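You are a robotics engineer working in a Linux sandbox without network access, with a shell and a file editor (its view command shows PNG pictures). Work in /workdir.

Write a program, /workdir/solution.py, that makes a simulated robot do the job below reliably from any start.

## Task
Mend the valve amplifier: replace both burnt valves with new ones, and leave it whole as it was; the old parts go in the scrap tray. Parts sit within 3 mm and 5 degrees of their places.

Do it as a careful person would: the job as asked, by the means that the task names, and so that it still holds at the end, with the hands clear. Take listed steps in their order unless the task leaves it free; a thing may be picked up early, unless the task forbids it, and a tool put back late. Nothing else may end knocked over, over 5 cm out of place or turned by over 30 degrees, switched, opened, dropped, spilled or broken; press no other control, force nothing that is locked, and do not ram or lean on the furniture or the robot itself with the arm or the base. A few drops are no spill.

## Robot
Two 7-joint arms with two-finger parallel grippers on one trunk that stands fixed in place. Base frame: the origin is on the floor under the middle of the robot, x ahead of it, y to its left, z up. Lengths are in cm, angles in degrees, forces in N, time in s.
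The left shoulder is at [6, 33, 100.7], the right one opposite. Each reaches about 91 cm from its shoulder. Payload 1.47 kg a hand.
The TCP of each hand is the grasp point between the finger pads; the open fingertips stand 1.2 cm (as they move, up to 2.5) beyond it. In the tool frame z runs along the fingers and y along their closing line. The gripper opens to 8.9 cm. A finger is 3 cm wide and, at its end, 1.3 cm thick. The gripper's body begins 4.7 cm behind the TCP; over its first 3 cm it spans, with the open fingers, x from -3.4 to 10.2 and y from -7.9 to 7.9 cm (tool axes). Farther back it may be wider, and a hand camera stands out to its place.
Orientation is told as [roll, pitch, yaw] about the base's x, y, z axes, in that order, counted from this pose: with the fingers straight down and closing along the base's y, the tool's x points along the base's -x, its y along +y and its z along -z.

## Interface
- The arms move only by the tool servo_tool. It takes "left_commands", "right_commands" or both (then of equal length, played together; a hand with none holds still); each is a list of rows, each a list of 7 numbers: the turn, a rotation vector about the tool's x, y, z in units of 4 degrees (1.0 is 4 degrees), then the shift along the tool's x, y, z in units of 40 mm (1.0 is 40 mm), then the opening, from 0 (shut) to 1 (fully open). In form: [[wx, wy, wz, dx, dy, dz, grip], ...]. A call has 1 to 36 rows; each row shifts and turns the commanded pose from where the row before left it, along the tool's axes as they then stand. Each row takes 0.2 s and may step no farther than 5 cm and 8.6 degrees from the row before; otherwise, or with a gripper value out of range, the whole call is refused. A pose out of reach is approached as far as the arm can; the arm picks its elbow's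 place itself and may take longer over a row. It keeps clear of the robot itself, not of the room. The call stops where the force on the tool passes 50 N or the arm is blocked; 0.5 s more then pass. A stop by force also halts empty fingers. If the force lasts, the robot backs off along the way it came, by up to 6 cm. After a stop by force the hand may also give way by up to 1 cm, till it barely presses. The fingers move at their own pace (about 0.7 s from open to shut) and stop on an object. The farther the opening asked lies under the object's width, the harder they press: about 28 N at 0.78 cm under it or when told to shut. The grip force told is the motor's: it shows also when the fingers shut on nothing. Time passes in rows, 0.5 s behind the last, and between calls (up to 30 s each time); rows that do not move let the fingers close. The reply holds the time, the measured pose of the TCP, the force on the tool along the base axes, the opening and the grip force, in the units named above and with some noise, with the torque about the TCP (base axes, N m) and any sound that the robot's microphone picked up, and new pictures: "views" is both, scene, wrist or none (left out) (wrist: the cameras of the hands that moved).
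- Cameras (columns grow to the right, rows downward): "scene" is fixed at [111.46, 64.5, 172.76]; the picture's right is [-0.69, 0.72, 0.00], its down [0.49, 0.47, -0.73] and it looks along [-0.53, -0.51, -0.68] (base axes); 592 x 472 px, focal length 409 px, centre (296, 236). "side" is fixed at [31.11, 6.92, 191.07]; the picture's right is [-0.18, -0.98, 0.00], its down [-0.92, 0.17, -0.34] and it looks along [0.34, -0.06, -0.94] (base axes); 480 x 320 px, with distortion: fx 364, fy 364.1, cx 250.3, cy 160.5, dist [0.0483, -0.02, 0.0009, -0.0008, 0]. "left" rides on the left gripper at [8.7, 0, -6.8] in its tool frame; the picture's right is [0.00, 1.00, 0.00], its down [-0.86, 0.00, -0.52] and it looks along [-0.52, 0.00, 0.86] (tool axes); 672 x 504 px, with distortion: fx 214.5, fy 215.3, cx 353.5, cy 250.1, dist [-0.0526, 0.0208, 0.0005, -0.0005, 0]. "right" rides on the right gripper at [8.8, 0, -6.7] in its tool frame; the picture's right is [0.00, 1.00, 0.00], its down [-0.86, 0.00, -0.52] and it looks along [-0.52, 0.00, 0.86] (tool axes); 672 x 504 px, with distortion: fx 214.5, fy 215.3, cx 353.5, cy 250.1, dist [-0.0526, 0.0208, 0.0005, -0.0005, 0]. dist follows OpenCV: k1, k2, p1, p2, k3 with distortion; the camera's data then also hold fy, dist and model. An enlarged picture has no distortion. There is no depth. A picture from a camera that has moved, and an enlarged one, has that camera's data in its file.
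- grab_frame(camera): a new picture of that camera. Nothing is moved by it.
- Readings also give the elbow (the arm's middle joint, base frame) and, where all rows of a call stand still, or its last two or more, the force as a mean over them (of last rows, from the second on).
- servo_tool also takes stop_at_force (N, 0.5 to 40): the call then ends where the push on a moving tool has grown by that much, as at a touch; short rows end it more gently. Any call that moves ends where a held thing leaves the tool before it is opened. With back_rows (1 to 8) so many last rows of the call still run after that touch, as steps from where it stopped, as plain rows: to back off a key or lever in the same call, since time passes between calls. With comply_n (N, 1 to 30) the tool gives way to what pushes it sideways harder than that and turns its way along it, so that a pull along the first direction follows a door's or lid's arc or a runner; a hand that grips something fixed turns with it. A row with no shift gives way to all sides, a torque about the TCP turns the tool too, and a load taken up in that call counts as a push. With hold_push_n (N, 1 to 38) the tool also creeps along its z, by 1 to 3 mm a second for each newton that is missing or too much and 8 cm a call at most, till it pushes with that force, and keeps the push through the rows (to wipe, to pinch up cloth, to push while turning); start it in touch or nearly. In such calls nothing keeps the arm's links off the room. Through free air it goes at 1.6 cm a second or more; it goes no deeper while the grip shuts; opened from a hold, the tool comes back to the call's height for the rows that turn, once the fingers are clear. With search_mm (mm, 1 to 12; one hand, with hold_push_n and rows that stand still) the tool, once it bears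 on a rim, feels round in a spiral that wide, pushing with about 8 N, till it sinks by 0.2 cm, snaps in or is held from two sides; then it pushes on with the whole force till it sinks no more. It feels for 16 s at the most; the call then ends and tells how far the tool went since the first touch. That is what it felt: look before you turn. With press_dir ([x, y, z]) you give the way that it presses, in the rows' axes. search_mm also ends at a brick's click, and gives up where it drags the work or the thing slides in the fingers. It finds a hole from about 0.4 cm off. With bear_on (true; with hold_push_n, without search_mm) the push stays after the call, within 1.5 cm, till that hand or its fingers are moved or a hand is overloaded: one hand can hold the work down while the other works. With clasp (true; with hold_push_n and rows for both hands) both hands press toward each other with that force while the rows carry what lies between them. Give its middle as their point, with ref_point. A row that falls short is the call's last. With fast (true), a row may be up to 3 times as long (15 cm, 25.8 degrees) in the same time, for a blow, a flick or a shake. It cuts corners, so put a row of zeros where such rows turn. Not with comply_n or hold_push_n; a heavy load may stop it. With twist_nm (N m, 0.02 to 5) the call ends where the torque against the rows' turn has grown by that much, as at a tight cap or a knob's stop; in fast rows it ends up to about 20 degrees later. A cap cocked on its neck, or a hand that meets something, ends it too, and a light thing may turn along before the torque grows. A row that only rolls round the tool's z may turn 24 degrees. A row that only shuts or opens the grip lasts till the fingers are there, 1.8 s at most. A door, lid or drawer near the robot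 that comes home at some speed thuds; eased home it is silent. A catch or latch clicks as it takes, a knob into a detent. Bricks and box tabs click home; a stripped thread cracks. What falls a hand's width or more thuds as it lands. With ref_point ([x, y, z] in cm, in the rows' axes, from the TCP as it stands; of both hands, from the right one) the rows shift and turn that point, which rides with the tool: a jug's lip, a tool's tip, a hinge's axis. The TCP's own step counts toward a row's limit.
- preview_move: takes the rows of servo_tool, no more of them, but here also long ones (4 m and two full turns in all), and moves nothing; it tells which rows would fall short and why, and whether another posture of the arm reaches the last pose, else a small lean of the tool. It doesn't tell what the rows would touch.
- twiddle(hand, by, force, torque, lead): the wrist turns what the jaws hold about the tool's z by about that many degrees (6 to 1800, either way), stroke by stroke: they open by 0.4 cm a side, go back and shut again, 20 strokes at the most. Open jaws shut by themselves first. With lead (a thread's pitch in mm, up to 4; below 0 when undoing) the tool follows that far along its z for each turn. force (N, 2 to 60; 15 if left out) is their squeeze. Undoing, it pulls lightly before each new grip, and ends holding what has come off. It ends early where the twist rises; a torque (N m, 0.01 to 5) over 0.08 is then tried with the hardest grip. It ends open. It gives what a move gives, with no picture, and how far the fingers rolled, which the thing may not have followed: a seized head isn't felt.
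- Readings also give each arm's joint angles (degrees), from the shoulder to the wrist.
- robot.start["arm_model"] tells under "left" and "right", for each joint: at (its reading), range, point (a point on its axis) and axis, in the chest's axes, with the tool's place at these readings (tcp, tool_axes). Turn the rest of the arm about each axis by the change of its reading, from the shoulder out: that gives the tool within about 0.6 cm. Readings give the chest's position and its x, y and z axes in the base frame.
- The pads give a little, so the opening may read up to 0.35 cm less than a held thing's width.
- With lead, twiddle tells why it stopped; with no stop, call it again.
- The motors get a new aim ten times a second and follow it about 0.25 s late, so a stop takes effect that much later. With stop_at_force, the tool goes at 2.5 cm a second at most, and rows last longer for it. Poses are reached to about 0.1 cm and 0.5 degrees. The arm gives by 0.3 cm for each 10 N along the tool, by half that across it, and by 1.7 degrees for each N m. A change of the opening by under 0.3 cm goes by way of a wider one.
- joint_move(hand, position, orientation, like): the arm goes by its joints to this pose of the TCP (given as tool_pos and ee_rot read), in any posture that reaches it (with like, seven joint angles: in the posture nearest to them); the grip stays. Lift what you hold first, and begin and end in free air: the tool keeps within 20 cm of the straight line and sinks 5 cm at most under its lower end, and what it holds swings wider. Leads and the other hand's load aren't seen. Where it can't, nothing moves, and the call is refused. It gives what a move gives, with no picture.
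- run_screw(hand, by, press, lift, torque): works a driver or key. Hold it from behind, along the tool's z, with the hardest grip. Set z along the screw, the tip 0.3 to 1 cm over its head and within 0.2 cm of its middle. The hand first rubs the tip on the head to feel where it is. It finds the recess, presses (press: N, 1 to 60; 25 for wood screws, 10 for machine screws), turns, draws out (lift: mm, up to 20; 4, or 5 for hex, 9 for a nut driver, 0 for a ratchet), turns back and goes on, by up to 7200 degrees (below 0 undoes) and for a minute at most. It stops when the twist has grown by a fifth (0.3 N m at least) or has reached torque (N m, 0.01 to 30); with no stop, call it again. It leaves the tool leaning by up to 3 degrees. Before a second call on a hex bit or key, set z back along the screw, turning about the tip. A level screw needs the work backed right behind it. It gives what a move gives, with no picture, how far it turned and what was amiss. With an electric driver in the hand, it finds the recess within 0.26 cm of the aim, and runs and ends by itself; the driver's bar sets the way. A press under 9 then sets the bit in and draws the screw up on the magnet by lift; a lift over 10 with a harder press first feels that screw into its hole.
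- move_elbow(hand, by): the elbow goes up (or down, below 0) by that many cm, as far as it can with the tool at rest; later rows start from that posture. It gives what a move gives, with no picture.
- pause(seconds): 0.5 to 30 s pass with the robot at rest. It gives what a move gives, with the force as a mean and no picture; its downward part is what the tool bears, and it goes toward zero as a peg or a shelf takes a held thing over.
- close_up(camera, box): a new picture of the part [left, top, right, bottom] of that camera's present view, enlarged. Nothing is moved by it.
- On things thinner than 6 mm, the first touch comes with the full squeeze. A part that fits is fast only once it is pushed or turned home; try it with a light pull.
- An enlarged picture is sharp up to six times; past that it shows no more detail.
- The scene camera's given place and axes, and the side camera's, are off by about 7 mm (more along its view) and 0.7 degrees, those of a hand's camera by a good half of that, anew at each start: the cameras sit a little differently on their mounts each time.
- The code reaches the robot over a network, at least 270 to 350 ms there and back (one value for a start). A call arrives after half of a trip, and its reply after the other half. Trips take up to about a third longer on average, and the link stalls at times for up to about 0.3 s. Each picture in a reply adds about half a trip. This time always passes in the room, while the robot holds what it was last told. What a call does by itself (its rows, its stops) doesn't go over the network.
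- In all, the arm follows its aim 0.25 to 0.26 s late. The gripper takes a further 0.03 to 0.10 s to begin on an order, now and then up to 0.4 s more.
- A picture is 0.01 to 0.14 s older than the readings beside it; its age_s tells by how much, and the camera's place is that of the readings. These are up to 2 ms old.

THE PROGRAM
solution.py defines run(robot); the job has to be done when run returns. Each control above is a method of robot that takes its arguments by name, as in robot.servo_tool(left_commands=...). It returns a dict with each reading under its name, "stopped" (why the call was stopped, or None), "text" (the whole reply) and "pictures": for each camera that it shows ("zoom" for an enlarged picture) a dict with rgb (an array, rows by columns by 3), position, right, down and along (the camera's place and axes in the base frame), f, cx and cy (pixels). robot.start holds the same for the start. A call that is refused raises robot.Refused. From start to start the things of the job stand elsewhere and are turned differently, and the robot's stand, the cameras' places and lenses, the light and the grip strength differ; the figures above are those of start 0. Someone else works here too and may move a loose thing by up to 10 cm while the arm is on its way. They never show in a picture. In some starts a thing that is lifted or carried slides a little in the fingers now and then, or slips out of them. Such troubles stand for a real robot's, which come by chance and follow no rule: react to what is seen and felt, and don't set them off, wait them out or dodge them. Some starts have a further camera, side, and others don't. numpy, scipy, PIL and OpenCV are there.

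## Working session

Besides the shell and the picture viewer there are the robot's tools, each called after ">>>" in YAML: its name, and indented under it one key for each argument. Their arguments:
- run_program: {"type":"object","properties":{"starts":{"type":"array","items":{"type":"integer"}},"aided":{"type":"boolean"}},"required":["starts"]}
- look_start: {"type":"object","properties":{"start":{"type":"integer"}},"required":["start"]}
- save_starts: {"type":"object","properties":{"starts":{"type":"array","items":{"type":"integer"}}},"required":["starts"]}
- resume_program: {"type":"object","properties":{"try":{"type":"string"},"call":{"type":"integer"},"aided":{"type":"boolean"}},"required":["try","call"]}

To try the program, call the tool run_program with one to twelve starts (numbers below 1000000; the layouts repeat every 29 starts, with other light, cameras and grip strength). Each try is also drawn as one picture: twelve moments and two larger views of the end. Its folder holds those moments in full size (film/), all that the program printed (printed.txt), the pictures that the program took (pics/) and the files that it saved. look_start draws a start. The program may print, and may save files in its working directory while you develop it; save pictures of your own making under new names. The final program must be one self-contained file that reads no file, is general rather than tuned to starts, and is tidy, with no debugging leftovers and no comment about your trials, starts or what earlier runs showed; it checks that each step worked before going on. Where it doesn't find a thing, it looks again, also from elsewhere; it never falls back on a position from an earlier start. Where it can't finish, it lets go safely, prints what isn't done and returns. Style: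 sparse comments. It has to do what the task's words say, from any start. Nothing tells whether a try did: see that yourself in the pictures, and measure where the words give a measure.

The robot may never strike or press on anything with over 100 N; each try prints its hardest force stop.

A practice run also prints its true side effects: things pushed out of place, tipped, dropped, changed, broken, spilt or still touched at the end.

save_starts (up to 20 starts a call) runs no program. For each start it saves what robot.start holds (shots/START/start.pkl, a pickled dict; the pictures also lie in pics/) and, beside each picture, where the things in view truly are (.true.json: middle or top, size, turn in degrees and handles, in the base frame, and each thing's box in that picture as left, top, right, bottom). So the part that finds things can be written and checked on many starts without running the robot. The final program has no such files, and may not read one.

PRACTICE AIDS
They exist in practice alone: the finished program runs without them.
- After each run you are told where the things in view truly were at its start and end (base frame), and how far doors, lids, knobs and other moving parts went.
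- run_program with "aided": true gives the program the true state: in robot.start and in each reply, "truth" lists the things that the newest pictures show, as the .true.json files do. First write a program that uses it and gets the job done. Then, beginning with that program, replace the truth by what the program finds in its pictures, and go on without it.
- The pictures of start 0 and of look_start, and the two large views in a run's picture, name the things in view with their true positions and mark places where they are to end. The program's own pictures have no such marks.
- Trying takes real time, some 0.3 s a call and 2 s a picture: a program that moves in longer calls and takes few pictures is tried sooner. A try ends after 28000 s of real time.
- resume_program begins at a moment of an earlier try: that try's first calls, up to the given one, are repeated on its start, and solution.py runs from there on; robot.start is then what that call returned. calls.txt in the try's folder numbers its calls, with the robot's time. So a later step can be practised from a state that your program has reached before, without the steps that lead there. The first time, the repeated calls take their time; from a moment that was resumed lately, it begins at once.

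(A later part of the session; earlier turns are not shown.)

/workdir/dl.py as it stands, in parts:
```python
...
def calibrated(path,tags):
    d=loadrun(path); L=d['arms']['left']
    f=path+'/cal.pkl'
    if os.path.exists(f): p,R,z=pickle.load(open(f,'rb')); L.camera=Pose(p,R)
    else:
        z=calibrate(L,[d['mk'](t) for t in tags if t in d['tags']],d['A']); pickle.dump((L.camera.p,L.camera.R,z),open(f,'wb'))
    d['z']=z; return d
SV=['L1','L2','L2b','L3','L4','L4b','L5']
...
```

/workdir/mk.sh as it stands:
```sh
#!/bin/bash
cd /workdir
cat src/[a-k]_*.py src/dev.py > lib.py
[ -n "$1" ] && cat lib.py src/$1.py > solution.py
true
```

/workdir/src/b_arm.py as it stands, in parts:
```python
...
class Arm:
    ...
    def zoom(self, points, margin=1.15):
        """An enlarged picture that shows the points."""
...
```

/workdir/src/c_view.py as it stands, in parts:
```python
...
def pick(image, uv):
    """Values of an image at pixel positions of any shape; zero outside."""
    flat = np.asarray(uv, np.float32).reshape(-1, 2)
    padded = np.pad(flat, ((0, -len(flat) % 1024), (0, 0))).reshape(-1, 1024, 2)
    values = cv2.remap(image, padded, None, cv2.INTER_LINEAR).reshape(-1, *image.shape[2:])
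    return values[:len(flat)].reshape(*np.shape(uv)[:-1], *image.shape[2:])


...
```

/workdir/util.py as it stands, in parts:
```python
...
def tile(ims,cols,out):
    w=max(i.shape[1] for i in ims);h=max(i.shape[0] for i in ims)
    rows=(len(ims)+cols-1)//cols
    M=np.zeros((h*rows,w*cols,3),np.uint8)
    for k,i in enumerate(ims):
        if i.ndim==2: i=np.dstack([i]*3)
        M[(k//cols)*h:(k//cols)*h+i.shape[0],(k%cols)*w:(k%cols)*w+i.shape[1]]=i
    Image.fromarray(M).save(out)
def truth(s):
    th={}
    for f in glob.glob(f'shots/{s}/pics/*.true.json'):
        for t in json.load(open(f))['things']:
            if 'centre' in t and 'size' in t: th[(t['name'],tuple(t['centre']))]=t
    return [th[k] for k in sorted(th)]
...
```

```bash
cd /workdir && cat src/f_shapes.py src/g_bench.py src/dev.py t16.py dl.py
```

```text
# ---------------------------------------------------------------- the things, in their own axes

CHASSIS_TOP = 5.5
ROW = -3.2
SOCKETS = (-7.5, -2.0)
SMALL_VALVES = (3.4, 8.1)
SEATED = 8.9
TRANSFORMERS = [(2.7, 10.3, 11.5), (-9.05, -2.9, 10.4)]
AMP_OUTLINE = np.concatenate([rectangle(-7.5, 7.5, -13.5, 13.5, CHASSIS_TOP)]
                             + [rectangle(3.62, 5.78, *t) for t in TRANSFORMERS])
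SOCKET_OUTLINE = np.concatenate([arc(r, CHASSIS_TOP + 0.22) for r in (1.78, 1.02, 0.72, 0.42)])

ROOF, HANDLE_TOP = 9.22, 11.45
CAGE_OUTLINE = np.concatenate([rectangle(-0.52, 0.52, -3.4, 3.4, HANDLE_TOP, 0.5, 0.2), mirrored(
    line((1.6, 0, ROOF), (1.6, 10.8, ROOF)), line((0, 10.8, ROOF), (1.6, 10.8, ROOF), 0.2),
    line((1.6, 10.78, ROOF), (3.3, 10.78, 7.3), 0.3))])

TRAY_FLOOR = 0.4
TRAY_OUTLINE = rectangle(-7.5, 7.5, -6.75, 6.75, 2.9, trim=1.2)


def valve_outline(eye):
    """The edges of a valve that show from a point; its middle is the origin and its top is up."""
    toward, far = np.arctan2(eye[1], eye[0]), np.hypot(eye[0], eye[1])

    def ring(radius, z, n):
        return arc(radius, z, n, toward, np.clip(np.arccos(min(radius / far, 1)), 1.0, 1.4))

    def flanks(r0, z0, r1, z1, n):
        ways = [heading(np.degrees(toward + k * np.arccos(min(r0 / far, 1)))) for k in (1, -1)]
        return [line(r0 * w + z0 * UP, r1 * w + z1 * UP, (z1 - z0) / n) for w in ways]

    parts = [ring(1.45, 3.05, 10), ring(1.61, -1.05, 14), ring(1.61, -3.1, 10)]
    parts.append(arc(1.245, 4.1, 28) if eye[2] > 4.1 + 0.3 * far else ring(1.245, 4.1, 10))
    if abs(eye[2]) > 1.8 * far:
        return np.concatenate(parts + [ring(1.45, -1.05, 10)])
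    return np.concatenate(parts + flanks(1.61, -3.1, 1.61, -1.05, 7) + flanks(0.72, -0.2, 0.72, 1.6, 5)
                          + flanks(1.45, 2.4, 1.3, 3.9, 4))


def valve_solids(pose):
    return [Rod(pose, 1.6, -3.1, 4.5), Rod(pose, 1.0, -4.5, -3.1)]


def cage_solids(pose):
    return [Box(pose, (-3.4, -10.8, 0), (3.4, 10.8, 7.3)), Box(pose, (-2.5, -10.8, 7.3), (2.5, 10.8, 8.3)),
            Box(pose, (-1.6, -10.8, 8.3), (1.6, 10.8, ROOF)), Box(pose, (-0.75, -3.6, ROOF), (0.75, 3.6, HANDLE_TOP)),
            Box(pose, (-2, -13.2, 0), (2, 13.2, 0.3))]


def amp_solids(pose):
    return ([Box(pose, (-7.5, -13.5, 0), (7.5, 13.5, CHASSIS_TOP + 0.2)), Box(pose, (-9.3, -7.3, 1.5), (-7.5, 3.2, 3.7))]
            + [Box(pose, (2.2, y0, CHASSIS_TOP), (6.8, y1, top)) for y0, y1, top in TRANSFORMERS]
            + [Rod(pose * Pose((ROW, y, 0)), 1.05, CHASSIS_TOP, 10.9) for y in SMALL_VALVES]
            + [Rod(pose * Pose((ROW, y, 0)), 0.3, CHASSIS_TOP, CHASSIS_TOP + 1.5) for y in (-12.1, 12.1)])


def tray_solids(pose):
    return ([Box(pose, (x - 0.3, -6.75, 0), (x + 0.3, 6.75, 3)) for x in (-7.2, 7.2)]
            + [Box(pose, (-7.5, y - 0.3, 0), (7.5, y + 0.3, 3)) for y in (-6.45, 6.45)])


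# ---------------------------------------------------------------- the bench

class Part:
    def __init__(self, name, pose, outline, shape):
        self.name, self.pose, self.outline, self.shape = name, pose, outline, shape
        self.skin = np.concatenate([s.skin() for s in shape(ORIGIN)])
        self.on_amp = self.in_hand = self.lost = False

    @property
    def solids(self):
        return self.shape(self.pose)

    @property
    def corners(self):
        return np.concatenate([s.corners() for s in self.solids])


def valve_part(name, pose):
    return Part(name, pose, valve_outline, valve_solids)


def lying(p, az):
    """A valve on its side with its top toward az."""
    return Pose(p, yaw_matrix(az) @ spin((0, np.radians(92), 0)))


def paleness(views, pose):
    """How milky the top of a valve's glass is, against the desk's brightness."""
    pts = pose([(0, 0, z) for z in (1.6, 2.2, 2.8, 3.4)])
    return float(np.median([v.sample(v.rgb, pts).min(-1) / v.wood_tint[2] for v in views]))


class Bench:
    """What is known of the desk and the things on it."""

    CELL = 0.5
    XS, YS = np.arange(15, 100, CELL), np.arange(-60, 95, CELL)
    TRUNK = Box(ORIGIN, (-20, -45, 0), (12, 45, 102))

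    def __init__(self):
        self.desk = 75.0
        self.amp = self.tray = self.cage = None
        self.burnt, self.new = [], []
        self.bare = np.zeros((len(self.XS), len(self.YS)), bool)
        self.clutter = np.zeros(self.bare.shape, np.float32)

    @property
    def parts(self):
        return [p for p in [self.amp, self.tray, self.cage] + self.burnt + self.new if p]

    def solids(self, *skip):
        return [s for p in self.parts if p not in skip and not p.in_hand for s in p.solids]

    def lookup(self, layer, pts):
        index = np.round((pts[..., :2] - (self.XS[0], self.YS[0])) / self.CELL).astype(int)
        return layer[np.clip(index[..., 0], 0, len(self.XS) - 1), np.clip(index[..., 1], 0, len(self.YS) - 1)]

    def gap(self, pts, *skip):
        """The least distance from the points to anything on the desk, up to 4 cm."""
        gap = min(4.0, (pts[:, 2] - self.desk - self.lookup(self.clutter, pts)).min())
        for solid in self.solids(*skip) + [self.TRUNK]:
            near = pts[np.abs(pts - solid.middle).max(1) < solid.reach + 4]
            gap = min(gap, solid.distance(near).min(initial=gap))
        return gap

    @property
    def ceiling(self):
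        """The height of the tallest thing that the hands pass over."""
        return max([self.desk + 13.5] + [p.corners[:, 2].max() for p in self.parts if not p.in_hand])

    def socket(self, y):
        return self.amp.pose((ROW, y, SEATED))

    @property
    def cage_seat(self):
        return self.amp.pose * Pose((ROW, 0, CHASSIS_TOP))

    def in_tray(self, p):
        return bool(np.all(np.abs(self.tray.pose.inv()(p)) < (6.5, 5.8, 5.5)))

    def floor_at(self, pts):
        """The height of what a valve would rest on."""
        on_amp, on_tray = (np.all(np.abs(part.pose.inv()(pts)[..., :2]) < half, -1)
                           for part, half in ((self.amp, (7.5, 13.5)), (self.tray, (7.2, 6.4))))
        return self.desk + CHASSIS_TOP * on_amp + TRAY_FLOOR * on_tray

    def shift_amp(self, pose):
        for part in self.parts:
            if part.on_amp:
                part.pose = pose * self.amp.pose.inv() * part.pose
        self.amp.pose = pose

    def spot_amp(self, views):
        """Where the amplifier roughly is, or None."""
        pts = grid(self.XS, self.YS, self.desk + 4)
        bare = np.nan_to_num(np.fmax.reduce(gather(views, "wood", pts)))
        red = mean_seen(gather(views, "red", pts - 2 * UP))
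        middle, score = best_block(1 - np.maximum(bare, np.minimum(2 * red, 1)), self.XS, self.YS, (15, 27))
        return middle + self.desk * UP if score > 0.5 else None

    def fit_amp(self, views, middle, with_cage):
        """The amplifier's pose near a rough place, or None."""
        outline = np.concatenate([AMP_OUTLINE] + [CAGE_OUTLINE + (ROW, 0, CHASSIS_TOP)] * with_cage)
        pose, score = fit(best_views(views, middle), outline, upright((*middle[:2], self.desk)), (5, 5, 0, 0, 0, 40), 0.06)
        note("amp", pose, score)
        return pose if score > 0.3 else None

    def fit_tray(self, views):
        """The tray's pose, or None."""
        red = mean_seen(gather(views, "red", grid(self.XS, self.YS, self.desk + 2)))
        middle, score = best_block(red, self.XS, self.YS, (15, 13.5))
        if score < 0.3:
            return None
        yaw = self.tray.pose.yaw if self.tray else 0
        pose, score = fit(best_views(views, middle), TRAY_OUTLINE, upright(middle + self.desk * UP, yaw), (3, 3, 0, 0, 0, 45), 0.08)
        note("tray", pose, score)
        return pose if score > 0.25 else None

    def find_valves(self, views, middle, radius, known):
        """Yield the poses of valves near a place, the likelier first, leaving out the known parts."""
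        pts = grid(self.XS, self.YS, self.desk)
        pts[..., 2] = self.floor_at(pts) + 2
        blobs = cv2.GaussianBlur(mean_seen(gather(views, "odd", pts)), (0, 0), 1.2)
        near_desk = ndimage.uniform_filter(self.bare.astype(float), 17) > 0.3
        wanted = (near_desk | (pts[..., 2] > self.desk + 2.1)) & (np.linalg.norm((pts - middle)[..., :2], axis=-1) < radius)
        peaks = wanted & (blobs > 0.45) & (blobs == ndimage.maximum_filter(blobs, 9))
        taken = [s for part in known for s in part.solids]
        for p in pts[peaks][np.argsort(-blobs[peaks])][:30]:
            if min((s.distance(p) for s in taken), default=9) < 0.9:
                continue
            near = best_views(views, p)
            sunk = 0.9 if p[2] > self.desk + 5 else 0.0
            pose, score = fit(near, valve_outline, Pose(p + (2.5 - sunk / 2) * UP), (1.6, 1.6, sunk + 0.1, 0, 0, 0), 0.07)
            if score < 0.33:
                sides = [lying(p - 0.45 * UP + k * heading(az), az) for az, k in zip((0, 90, 180, 270), [0.5] * 4)]
                pose, score = max((fit(near, valve_outline, side, (0.2, 1.5, 3.5, 50, 0, 0), 0.07) for side in sides),
                                  key=lambda found: found[1])
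            note("candidate", pose, score)
            if score > 0.29:
                taken += valve_solids(pose)
                yield pose

    def map_desk(self, views):
        """Note where the desk is bare, and how tall the other things on it are."""
        levels = [gather(views, "wood", grid(self.XS, self.YS, self.desk + z)) for z in (0.1, 1.5, 4, 7.5)]
        seen = np.isfinite(levels[0]).sum(0) >= 2
        self.bare[seen] = (np.nansum(levels[0], 0) >= np.minimum(2, 0.5 * np.isfinite(levels[0]).sum(0)) - 0.3)[seen]
        ground = grid(self.XS, self.YS, self.desk + 1.5)
        known = np.min([s.distance(ground) for s in self.solids()], 0)
        self.bare |= known < 0.8
        regions, _ = ndimage.label(ndimage.binary_opening(self.bare, iterations=3))
        desk = np.zeros(seen.shape, np.uint8)
        cv2.fillConvexPoly(desk, cv2.convexHull(cv2.findNonZero((regions > 0).astype(np.uint8))), 1)
        filled = ~self.bare & ndimage.binary_erosion(desk, iterations=3)
        height = 0.8 * filled
        for level, top in zip(levels[1:], (3, 6.5, 12)):
            filled = ndimage.binary_opening(filled & ~(np.fmax.reduce(level) > 0.5), np.ones((3, 3)))
            height[filled & ((known > 5) | (top <= 3))] = top
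        self.clutter[seen] = ndimage.maximum_filter(height, 3)[seen]

    def free_spots(self, part, pose, near):
        """Places on the bare desk for a part held as in pose, the better first."""
        ground = grid(self.XS, self.YS, self.desk + 1.5)
        room = np.minimum(ndimage.distance_transform_edt(ndimage.median_filter(self.bare, 2)) * self.CELL,
                          np.min([s.distance(ground) for s in self.solids(part)], 0))
        glass = np.min([np.full(room.shape, 9.0)] + [v.solids[0].distance(ground) for v in self.new if v is not part], 0)
        spots = grid(self.XS[::4], self.YS[::4], self.desk).reshape(-1, 3)
        footprint = spots[:, None] + (part.skin @ pose.R.T)[::3]
        room, glass = self.lookup(room, footprint).min(1), self.lookup(glass, footprint).min(1)
        score = np.minimum(room, 5) + 0.4 * glass - 0.05 * np.linalg.norm((spots - near)[:, :2], axis=1)
        return [spots[k] for k in np.argsort(-score)[:40] if room[k] > 1.2]


def best_views(views, point, count=4):
    """The views that show a point from nearest."""
    def cost(view):
        ray = point - view.pose.p
        return norm(ray) + 100 * (view.sample(view.free, point) == 0 or ray @ view.pose.axis < 5)
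    return sorted(views, key=cost)[:count]


import pickle as _pk
np.set_printoptions(precision=2, suppress=True, linewidth=170)
def things(r, name): return [t for t in r.get('truth', []) if t['name'] == name and 'centre' in t]
def note(tag, pose=None, *more):
    w='' if pose is None else '%s yaw %.1f tilt %.1f az %.0f' % (pose.p, pose.yaw, pose.tilt, azimuth(pose.axis))
    print('   #', tag, w, *[round(float(m), 2) if isinstance(m, (float, np.floating)) else m for m in more])
from dl import *
import lib
lib.note=lambda *a: None
ims=[]
for s in [0,1,7,23]:
    d=calibrated(f'runs/011_start{s}',SV); A=d['A']
    vs=[d['mk'](t) for t in ['L1','L2','L2b','L3','L4b','L5']]; r0=d['mk']('R0')
    b=Bench(); b.desk=d['z']; t=time.time()
    m=b.spot_amp(vs); P=b.fit_amp(vs,m,True); b.amp=Part('amp',P,AMP_OUTLINE,amp_solids); t1=time.time()-t
    T=b.fit_tray(vs+[r0]); b.tray=Part('tray',T,TRAY_OUTLINE,tray_solids); b.cage=Part('cage',b.cage_seat,CAGE_OUTLINE,cage_solids)
    b.map_desk(vs+[r0]); t2=time.time()-t
    for p in itertools.islice(b.find_valves(vs,A,70,b.parts),2):
        b.new.append(valve_part('new',p)); print('  ',p.p,round(p.tilt),round(paleness(best_views(vs,p.p),p),2))
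    t3=time.time()-t
    b.map_desk(vs+[r0]); sp=b.free_spots(b.cage,ORIGIN,A)
    print(s,P.p-A,T.p-A,round(T.yaw,1),'spot',sp[0]-A,len(sp),np.round([t1,t2,t3,time.time()-t],1))
    im=np.dstack([b.clutter*20,b.bare*120,b.clutter*0]).astype(np.uint8)
    for part in b.parts:
        i=np.round((part.pose(part.skin)[:,:2]-(b.XS[0],b.YS[0]))/.5).astype(int); im[i[:,0],i[:,1],2]=255
    i=np.round(((b.cage.skin+sp[0])[:,:2]-(b.XS[0],b.YS[0]))/.5).astype(int); im[i[:,0],i[:,1]]=255
    ims.append(im[::-1,::-1].repeat(2,0).repeat(2,1))
util.tile(ims,2,'v/m1.png')
from lib import *
import pickle, util, time, glob, os
class Rb: pass
def loadrun(path):
    d=pickle.load(open(path+'/data.pkl','rb'))
    rb=Rb(); rb.start=d['start']; rd=dict(rb.start)
    arms={s:Arm(rb,s,rd) for s in ('left','right')}
    def mk(tag):
        for t,side,pic,r,tr in d['views']:
            if t==tag:
                rd.update(r); v=View(pic,arms[side]); v.truth=tr; v.tag=tag; return v
    d['mk']=mk; d['arms']=arms; d['tags']=[v[0] for v in d['views']]
    return d
def draw(view,polys,scale=1,img=None,col=(0,255,0)):
    im=cv2.resize(view.rgb,None,fx=scale,fy=scale,interpolation=cv2.INTER_CUBIC) if img is None else img
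    for p in polys:
        uv=(view.project(p)+0.5)*scale-0.5
        cv2.polylines(im,[np.round(np.clip(uv,-1e4,1e4)*16).astype(np.int32)],False,col,1,cv2.LINE_AA,4)
    return im
def boxlines(b):
    c=b.corners(); return [np.linspace(c[i],c[j],8) for i in range(8) for j in range(i) if (i^j) in (1,2,4)]
def bright(im,g=0.55): return (255*(im/255.)**g).astype(np.uint8)
def calibrated(path,tags):
    d=loadrun(path); L=d['arms']['left']
    f=path+'/cal.pkl'
    if os.path.exists(f): p,R,z=pickle.load(open(f,'rb')); L.camera=Pose(p,R)
    else:
        z=calibrate(L,[d['mk'](t) for t in tags if t in d['tags']],d['A']); pickle.dump((L.camera.p,L.camera.R,z),open(f,'wb'))
    d['z']=z; return d
SV=['L1','L2','L2b','L3','L4','L4b','L5']
def rayof(v,uv):
    n=cv2.undistortPoints(np.array([[uv]],float),np.array([[v.focal[0],0,v.centre[0]],[0,v.focal[1],v.centre[1]],[0,0,1]]),v.dist).ravel()
    return unit(v.pose.R@np.r_[n,1])
def tri(*obs):
    M=np.zeros((3,3));b=np.zeros(3)
    for v,uv in obs:
        r=rayof(v,uv); Q=np.eye(3)-np.outer(r,r); M+=Q; b+=Q@v.pose.p
    p=np.linalg.solve(M,b); return p
def onz(v,uv,z):
    r=rayof(v,uv); return v.pose.p+r*(z-v.pose.p[2])/r[2]
def show(view,dashes,scale=1,img=None,col=(0,255,0),g=0.7):
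    im=cv2.resize(bright(view.rgb,g),None,fx=scale,fy=scale,interpolation=cv2.INTER_CUBIC) if img is None else img
    for p in (view.project(dashes[:,0])+0.5)*scale-0.5:
        if np.abs(p).max()<5000: cv2.circle(im,tuple(np.round(p*16).astype(int)),20,col,-1,cv2.LINE_AA,4)
    return im
```

```bash
cd /workdir && python3 - <<'E'
s=open('src/c_view.py').read()
s=s.replace(".reshape(*np.shape(uv)[:-1], *image.shape[2:])",".reshape(np.shape(uv)[:-1] + image.shape[2:])")
open('src/c_view.py','w').write(s)
E
./mk.sh && python3 t16.py; cat src/e2.py src/e1.py; cat util.py
```

```text
   [65.06 18.01 76.43] 92 0.25
   [62.19 29.17 79.5 ] 0 0.44
0 [-0.02 -0.01 -0.01] [ -1.78 -24.59  -0.01] 0.4 spot [-4.8  54.   -0.01] 40 [ 6.7  8.1 17.3 18. ]
   [60.12 11.01 79.57] 0 1.17
   [47.09 15.22 79.6 ] 0 0.8
1 [-0.    0.03  0.08] [ -1.78 -24.42   0.08] 0.2 spot [ 7.2  46.    0.08] 40 [ 5.4  6.3 15.2 16. ]
   [40.47 35.54 79.54] 0 0.23
   [43.8  18.08 79.57] 0 0.83
7 [-0.04  0.    0.05] [ -1.73 -24.59   0.05] 0.0 spot [10.2  50.    0.05] 40 [ 5.5  6.7 18.3 19. ]
   [34.79 31.04 79.63] 0 0.23
   [28.51 -8.3  79.63] 0 1.19
23 [-0.09  0.01  0.11] [ -2.   -24.19   0.11] -0.2 spot [ 9.2  49.    0.11] 40 [ 5.4  6.6 36.1 36.9]
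def run(robot):
    np.set_printoptions(precision=3)
    rd=dict(robot.start); L,R=Arm(robot,'left',rd),Arm(robot,'right',rd)
    c=things(robot.start,'valve cage')[0]['centre']; A=vec(c[0]+3.2,c[1],75)
    out={'A':A,'views':[],'start':robot.start}
    def snap(arm,tag):
        r=arm.call('grab_frame',camera=arm.side)
        out['views'].append((tag,arm.side,r['pictures'][arm.side],dict(rd),r['truth'])); return r
    def zoom(arm,pts,tag):
        oc=arm.call; keep={}
        def cc(n,**k):
            keep['r']=oc(n,**k); return keep['r']
        arm.call=cc; arm.zoom(pts); arm.call=oc
        out['views'].append((tag,arm.side,keep['r']['pictures']['zoom'],dict(rd),keep['r'].get('truth')))
    def go(arm,P):
        q=arm.posture(P)
        if q is None: print('unreachable',P.p); return False
        s=arm.jump(P,q)
        if s or 'leant' in arm.text: print(s,arm.text[-200:])
        return True
    def survey(arm,off,d,daz,lean,tag,z=0,pts=None):
        T=A+vec(*off,z); b=arm.bearing(T)
        if not go(arm,arm.eye_pose(T,d,b+daz,lean)): return
        p0=arm.pose; arm.call('pause',seconds=0.5); p1=arm.pose
        r=snap(arm,tag); c=p1.inv()*View(r['pictures'][arm.side]).pose
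        print(tag,p1.p-p0.p,'rel',c.p,np.degrees(turn_of(arm.camera.R.T@c.R)))
        if pts is not None: zoom(arm,pts,tag+'z')
        return r
    go(R,Pose([38,-26,112],leaning(90,0)))
    print(L.camera.p)
    sc=View(robot.start['pictures']['scene']); sc=View(robot.start['pictures']['scene'])
    R0=np.column_stack([-sc.pose.R[:,2],sc.pose.R[:,0],sc.pose.R[:,1]])
    if np.linalg.det(R0)<0: R0[:,1]*=-1
    def scene(tag):
        uv=sc.project(L.pose([0,0,-8])); w,h=sc.size[0]/4.5,sc.size[1]/4.5
        r=L.call('close_up',camera='scene',box=[int(uv[0]-w),int(uv[1]-h),int(uv[0]+w),int(uv[1]+h)])
        out['views'].append((tag,'left',r['pictures']['zoom'],dict(rd),None))
    P=Pose([62,30,112],R0); go(L,P)
    for o in (8.9,4.6,2.9,0): L.grip(o); L.call('pause',seconds=0.5); scene(f'H{o}'); snap(L,f'F{o}')
    L.grip(4.6); L.line(Pose(P.p,R0@yaw_matrix(90))); scene('Hs'); L.line(P); L.grip(8.9)
    amp=A+box_corners((-9,-14,0),(8,14,17))
    r=survey(L,(-9,4),36,0,25,'L1'); print(list(r.keys()))
    survey(L,(-4,14),37,-100,0,'L2'); survey(L,(-2,14),37,100,0,'L2b'); survey(L,(-8,28),35,0,25,'L3'); survey(L,(-4,40),37,-100,0,'L4b'); survey(L,(-6,56),35,0,25,'L5')
    # cage
    Rc=leaning(-90,15); G=Pose([A[0]-3.2,A[1],92.9],Rc)
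    cage=lambda p:p+box_corners((-3.4,-13.2,0),(3.4,13.2,11.5))
    go(L,G.raised(8)); L.grip(4.0); L.call('pause',seconds=0.5); snap(L,'C0'); zoom(L,cage(vec(A[0]-3.2,A[1],80.45)),'C0z')
    L.line(G); L.grip(0); snap(L,'C1'); L.line(G.raised(10),step=1.5); print(L.width,L.text[-100:]); snap(L,'C2')
    K=Pose([A[0]-4,A[1]+58,92.9-5.45],Rc); L.line(K.at_height(102.9),K.raised(1)); print(L.line(K.raised(-1),stop_at_force=6),L.pose.p); L.grip(4.0); snap(L,'C3'); L.line(K.raised(8)); L.call('pause',seconds=0.5);snap(L,'C4'); L.line(K.raised(14))
    cp=vec(A[0]-4,A[1]+58,75)
    survey(L,(-4,58),24,0,25,'K1',z=12,pts=cage(cp)); survey(L,(-4,58),30,0,60,'K2',z=6,pts=cage(cp)); survey(L,(-4,58),30,90,0,'K3',z=6,pts=cage(cp)); survey(L,(-4,58),30,0,-15,'K4',z=6,pts=cage(cp))
    amp=A+box_corners((-9,-14,0),(8,14,12))
    survey(L,(-2,0),28,0,25,'A1',z=6,pts=amp); survey(L,(-2,0),30,20,65,'A2',z=6,pts=amp); survey(L,(-2,0),30,-60,55,'A3',z=6,pts=amp); survey(L,(-2,0),30,120,0,'A4',z=6,pts=amp)
    _pk.dump(out,open('data.pkl','wb'))
def run(robot):
    rd=dict(robot.start); L,R=Arm(robot,'left',rd),Arm(robot,'right',rd)
    c=things(robot.start,'valve cage')[0]['centre']; A=vec(c[0]+3.2,c[1],75)
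    out={'A':A,'views':[],'start':robot.start}
    def snap(arm,tag):
        r=arm.call('grab_frame',camera=arm.side)
        out['views'].append((tag,arm.side,r['pictures'][arm.side],dict(rd),r['truth']))
    def zoom(arm,pts,tag):
        oc=arm.call; keep={}
        def cc(n,**k):
            keep['r']=oc(n,**k); return keep['r']
        arm.call=cc; arm.zoom(pts); arm.call=oc
        out['views'].append((tag,arm.side,keep['r']['pictures']['zoom'],dict(rd),keep['r'].get('truth')))
    def survey(arm,off,d,prefs,tag,z=0):
        T=A+vec(*off,z); b=arm.bearing(T)
        for daz,lean in prefs:
            P=arm.eye_pose(T,d,b+daz,lean); q=arm.posture(P)
            if q is None or norm((P.p-24.7*P.axis-arm.shoulder)[:2])<24: continue
            try: s=arm.jump(P,q)
            except robot.Refused as e: print(tag,'refused',str(e)[:100]); continue
            if s or 'leant' in arm.text: print(tag,s,arm.text[-200:])
            snap(arm,tag); return True
        print(tag,'none')
    P=Pose([38,-26,112],leaning(90,0)); R.jump(P,R.posture(P)); snap(R,'R0')
    amp=A+box_corners((-9,-14,0),(8,14,17))
    if survey(L,(-9,4),36,[(0,25),(0,10)],'L1'): zoom(L,amp,'L1z')
    if survey(L,(-4,14),37,[(-100,0),(-80,0),(-120,0),(-60,15)],'L2'): zoom(L,amp,'L2z')
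    if survey(L,(-2,14),37,[(100,0),(80,0),(120,0),(60,15)],'L2b'): zoom(L,amp,'L2bz')
    survey(L,(-8,28),35,[(0,25),(0,10),(0,0)],'L3')
    survey(L,(-4,34),37,[(100,0),(80,0),(120,0)],'L4')
    survey(L,(-4,40),37,[(-100,0),(-80,0),(-120,0)],'L4b')
    survey(L,(-6,56),35,[(0,25),(0,10),(0,0)],'L5')
    _pk.dump(out,open('data.pkl','wb'))
import numpy as np, cv2, json, pickle, glob
from PIL import Image
def load(path):
    p=json.load(open(path.replace('.png','.json')))
    p={k:(np.array(v) if isinstance(v,list) else v) for k,v in p.items()}
    p['rgb']=np.array(Image.open(path).convert('RGB'))
    return p
def proj(p,X):
    X=np.asarray(X,float)-p['position']
    z=X@np.asarray(p['along']); x=X@np.asarray(p['right'])/z; y=X@np.asarray(p['down'])/z
    if 'dist' in p:
        k1,k2,p1,p2,k3=p['dist']; r2=x*x+y*y; g=1+k1*r2+k2*r2*r2+k3*r2**3
        x,y=x*g+2*p1*x*y+p2*(r2+2*x*x), y*g+p1*(r2+2*y*y)+2*p2*x*y
    return np.stack([p['cx']+p['f']*x,p['cy']+p.get('fy',p['f'])*y],-1)
def ortho(p,x0,x1,y0,y1,z,s):
    xs=np.arange(x1,x0,-1/s); ys=np.arange(y1,y0,-1/s)
    X,Y=np.meshgrid(xs,ys,indexing='ij')
    uv=proj(p,np.stack([X,Y,np.full_like(X,z)],-1)).astype(np.float32)
    return cv2.remap(p['rgb'],uv[...,0],uv[...,1],cv2.INTER_CUBIC)
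def tile(ims,cols,out):
    w=max(i.shape[1] for i in ims);h=max(i.shape[0] for i in ims)
    rows=(len(ims)+cols-1)//cols
    M=np.zeros((h*rows,w*cols,3),np.uint8)
    for k,i in enumerate(ims):
        if i.ndim==2: i=np.dstack([i]*3)
        M[(k//cols)*h:(k//cols)*h+i.shape[0],(k%cols)*w:(k%cols)*w+i.shape[1]]=i
    Image.fromarray(M).save(out)
def truth(s):
    th={}
    for f in glob.glob(f'shots/{s}/pics/*.true.json'):
        for t in json.load(open(f))['things']:
            if 'centre' in t and 'size' in t: th[(t['name'],tuple(t['centre']))]=t
    return [th[k] for k in sorted(th)]
from scipy.spatial.transform import Rotation as Rot
R0=np.diag([-1.,1,-1])
def rot(e): return Rot.from_euler('xyz',e,degrees=True).as_matrix()@R0
np.set_printoptions(precision=2,suppress=True,linewidth=160)
def ray(p,uv):
    uv=np.asarray(uv,float); sh=uv.shape[:-1]
    K=np.array([[p['f'],0,p['cx']],[0,p.get('fy',p['f']),p['cy']],[0,0,1.]])
    n=cv2.undistortPoints(uv.reshape(-1,1,2),K,np.array(p.get('dist',[0,0,0,0,0]),float)).reshape(-1,2)
    d=n[:,:1]*p['right']+n[:,1:]*p['down']+p['along']
    return d.reshape(*sh,3)
def onz(p,uv,z):
    d=ray(p,uv); return p['position']+d*((z-p['position'][2])/d[...,2:])
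```

View /workdir/v/m1.png

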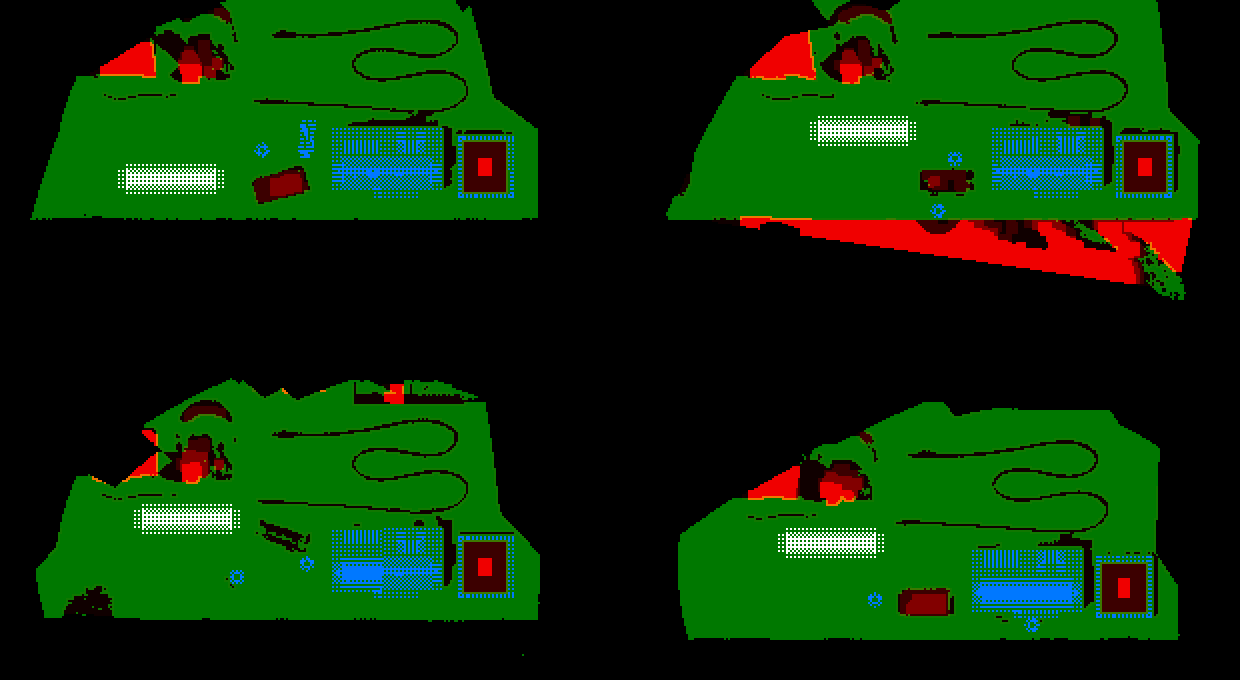

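```bash
cd /workdir && cat > t17.py <<'E'
from dl import *
ims=[]
for s,tag in [(7,'L3'),(0,'L3')]:
    d=calibrated(f'runs/011_start{s}',SV); v=d['mk'](tag)
    ims+= [v.rgb,(v.wood*255).astype(np.uint8)]
    print(v.wood_tint)
util.tile(ims,2,'v/m1.png')
d=calibrated(f'runs/011_start7',SV)
for t in util.truth(7): print(t['name'],t['centre'],t['size'],t.get('turn'))
E
python3 t17.py
```

```text
(np.float32(0.7873379), np.float32(0.38822168), np.float64(215.0))
(np.float32(0.7966284), np.float32(0.4072309), np.float64(182.0))
burnt valve [41.6, -9.5, 83.9] [3.2, 3.2, 9.0] None
burnt valve [41.6, -4.0, 83.9] [3.2, 3.2, 9.0] None
power valve [40.5, 35.5, 79.5] [3.2, 3.2, 9.0] None
power valve [43.9, 18.1, 79.5] [3.2, 3.2, 9.0] None
scrap tray [43.0, -26.5, 76.5] [13.5, 15.0, 3.0] None
small valve [41.6, 1.4, 83.0] [2.1, 2.0, 5.7] None
small valve [41.6, 6.1, 83.0] [2.1, 2.0, 5.7] None
straight instrument plug [59.0, 28.3, 75.6] [1.3, 1.3, 7.4] None
valve amplifier [44.8, -2.0, 80.8] [27.0, 15.0, 11.7] None
valve cage [41.6, -2.0, 86.2] [26.4, 6.8, 11.5] None
valve holder [50.2, 24.1, 76.3] [13.0, 6.0, 2.6] None
```

View /workdir/v/m1.png

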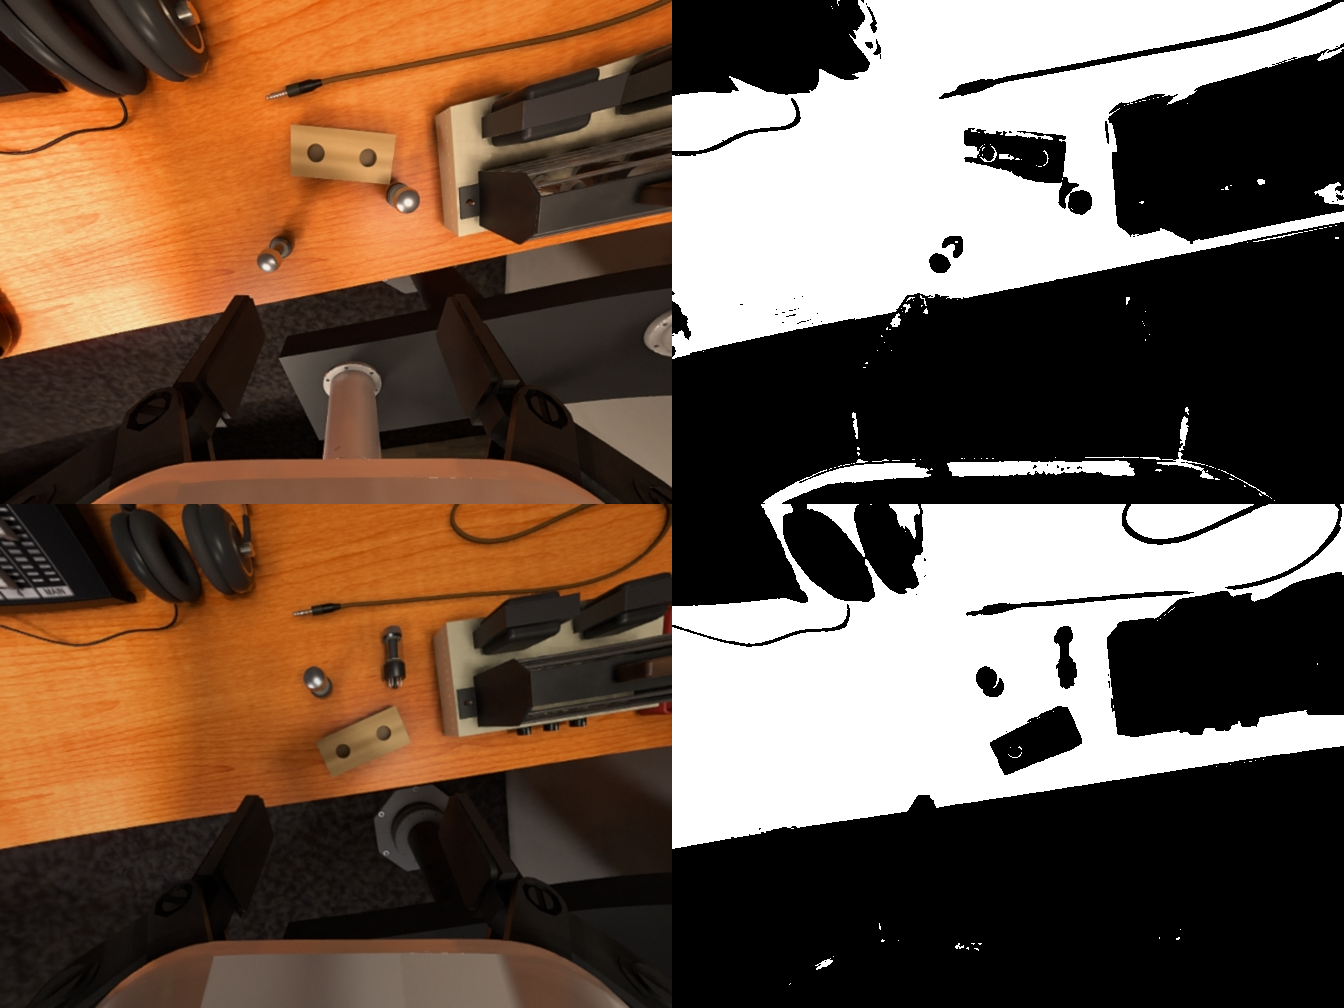

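View /workdir/start0/pics/000_scene.png

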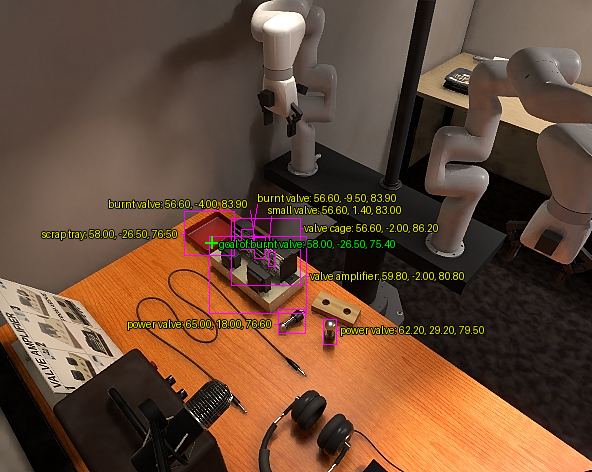

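```bash
cd /workdir && ls start0 start0/pics runs runs/007_start0 && cat shots/0/pics/*scene*.true.json | head -c 3000
```

```text
runs:
003_start0
004_start0
005_start0
006_start0
007_start0
008_start0
009_start0
010_start17
010_start3
010_start6
010_start7
011_start0
011_start1
011_start23
011_start7
012_start7

runs/007_start0:
calls.txt
film
film.png
pics
printed.txt
solution.py

start0:
pics

start0/pics:
000_left.json
000_left.png
000_right.json
000_right.png
000_scene.json
000_scene.png
000_side.json
000_side.png
{"time_s": 0.0, "things": [{"name": "valve cage", "centre": [56.6, -2.0, 86.2], "size": [26.4, 6.8, 11.5], "yaw": -90.0, "tilt": 0, "foot_top_z": [80.5, 92.0], "box": [231, 218, 300, 285]}, {"name": "small valve", "centre": [56.6, 6.1, 83.0], "size": [2.1, 2.0, 5.7], "yaw": -90.0, "tilt": 0, "foot_top_z": [80.1, 85.8]}, {"name": "small valve", "centre": [56.6, 1.4, 83.0], "size": [2.1, 2.0, 5.7], "yaw": -90.0, "tilt": 0, "foot_top_z": [80.1, 85.8], "box": [268, 251, 275, 266]}, {"name": "power valve", "centre": [62.2, 29.2, 79.5], "size": [3.2, 3.2, 9.0], "yaw": 70.0, "tilt": 0, "foot_top_z": [75.0, 84.0], "box": [323, 319, 336, 344]}, {"name": "power valve", "centre": [65.0, 18.0, 76.6], "size": [3.2, 3.2, 9.0], "yaw": 95.0, "tilt": 92, "foot_top_z": [74.5, 78.6], "box": [278, 309, 305, 333]}, {"name": "burnt valve", "centre": [56.6, -4.0, 83.9], "size": [3.2, 3.2, 9.0], "yaw": -90.0, "tilt": 0, "foot_top_z": [79.4, 88.4], "box": [254, 237, 265, 258]}, {"name": "burnt valve", "centre": [56.6, -9.5, 83.9], "size": [3.2, 3.2, 9.0], "yaw": -90.0, "tilt": 0, "foot_top_z": [79.4, 88.4], "box": [241, 229, 253, 249]}, {"name": "scrap tray", "top": [58.0, -26.5, 75.4], "size": [12.9, 14.4], "yaw": -90.0}, {"name": "valve amplifier treble knob", "centre": [51.5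, -8.2, 77.6], "handles": [[51.3, -8.2, 77.6]], "moves": "turns", "axis": [1.0, 0.0, 0.0], "pivot": [52.3, -8.2, 77.6], "now": 150.0, "shut_open": [0.0, 300.0]}, {"name": "valve amplifier bass knob", "centre": [51.5, -4.1, 77.6], "handles": [[51.3, -4.1, 77.6]], "moves": "turns", "axis": [1.0, 0.0, 0.0], "pivot": [52.3, -4.1, 77.6], "now": 150.0, "shut_open": [0.0, 300.0]}, {"name": "valve amplifier gain knob", "centre": [51.5, 0.1, 77.6], "handles": [[51.3, 0.1, 77.6]], "moves": "turns", "axis": [1.0, 0.0, 0.0], "pivot": [52.3, 0.1, 77.6], "now": 150.0, "shut_open": [0.0, 300.0]}, {"name": "valve amplifier", "centre": [59.8, -2.0, 80.8], "size": [27.0, 15.0, 11.7], "yaw": -90.0, "tilt": 0, "foot_top_z": [75.0, 86.7], "box": [209, 236, 306, 313]}, {"name": "scrap tray", "centre": [58.0, -26.5, 76.5], "size": [13.5, 15.0, 3.0], "yaw": -90.0, "tilt": 0, "foot_top_z": [75.0, 78.0], "box": [184, 211, 234, 255]}]}
```

```bash
cd /workdir && ls v | head -50; ls runs/003_start0/pics runs/004_start0/pics | head -60
```

```text
m1.png
runs/003_start0/pics:
000_left.json
000_left.png
000_right.json
000_right.png
000_scene.json
000_scene.png
000_side.json
000_side.png
001_zoom.json
001_zoom.png
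002_zoom.json
002_zoom.png
003_zoom.json
003_zoom.png
004_zoom.json
004_zoom.png
005_zoom.json
005_zoom.png
006_zoom.json
006_zoom.png
007_zoom.json
007_zoom.png

runs/004_start0/pics:
000_left.json
000_left.png
000_right.json
000_right.png
000_scene.json
000_scene.png
000_side.json
000_side.png
004_left.json
004_left.png
005_zoom.json
005_zoom.png
006_zoom.json
006_zoom.png
009_left.json
009_left.png
010_zoom.json
010_zoom.png
013_left.json
013_left.png
014_zoom.json
014_zoom.png
018_left.json
018_left.png
019_zoom.json
019_zoom.png
020_scene.json
020_scene.png
021_zoom.json
021_zoom.png
031_left.json
031_left.png
039_left.json
039_left.png
041_right.json
```

```bash
cd /workdir && python3 - <<'E'
import util,glob,cv2,numpy as np
from PIL import Image
ims=[cv2.resize(np.array(Image.open(f).convert('RGB')),(400,320)) for f in sorted(glob.glob('runs/003_start0/pics/*zoom.png'))]
util.tile(ims,4,'v/m1.png')
E
```

```text
(no output)
```

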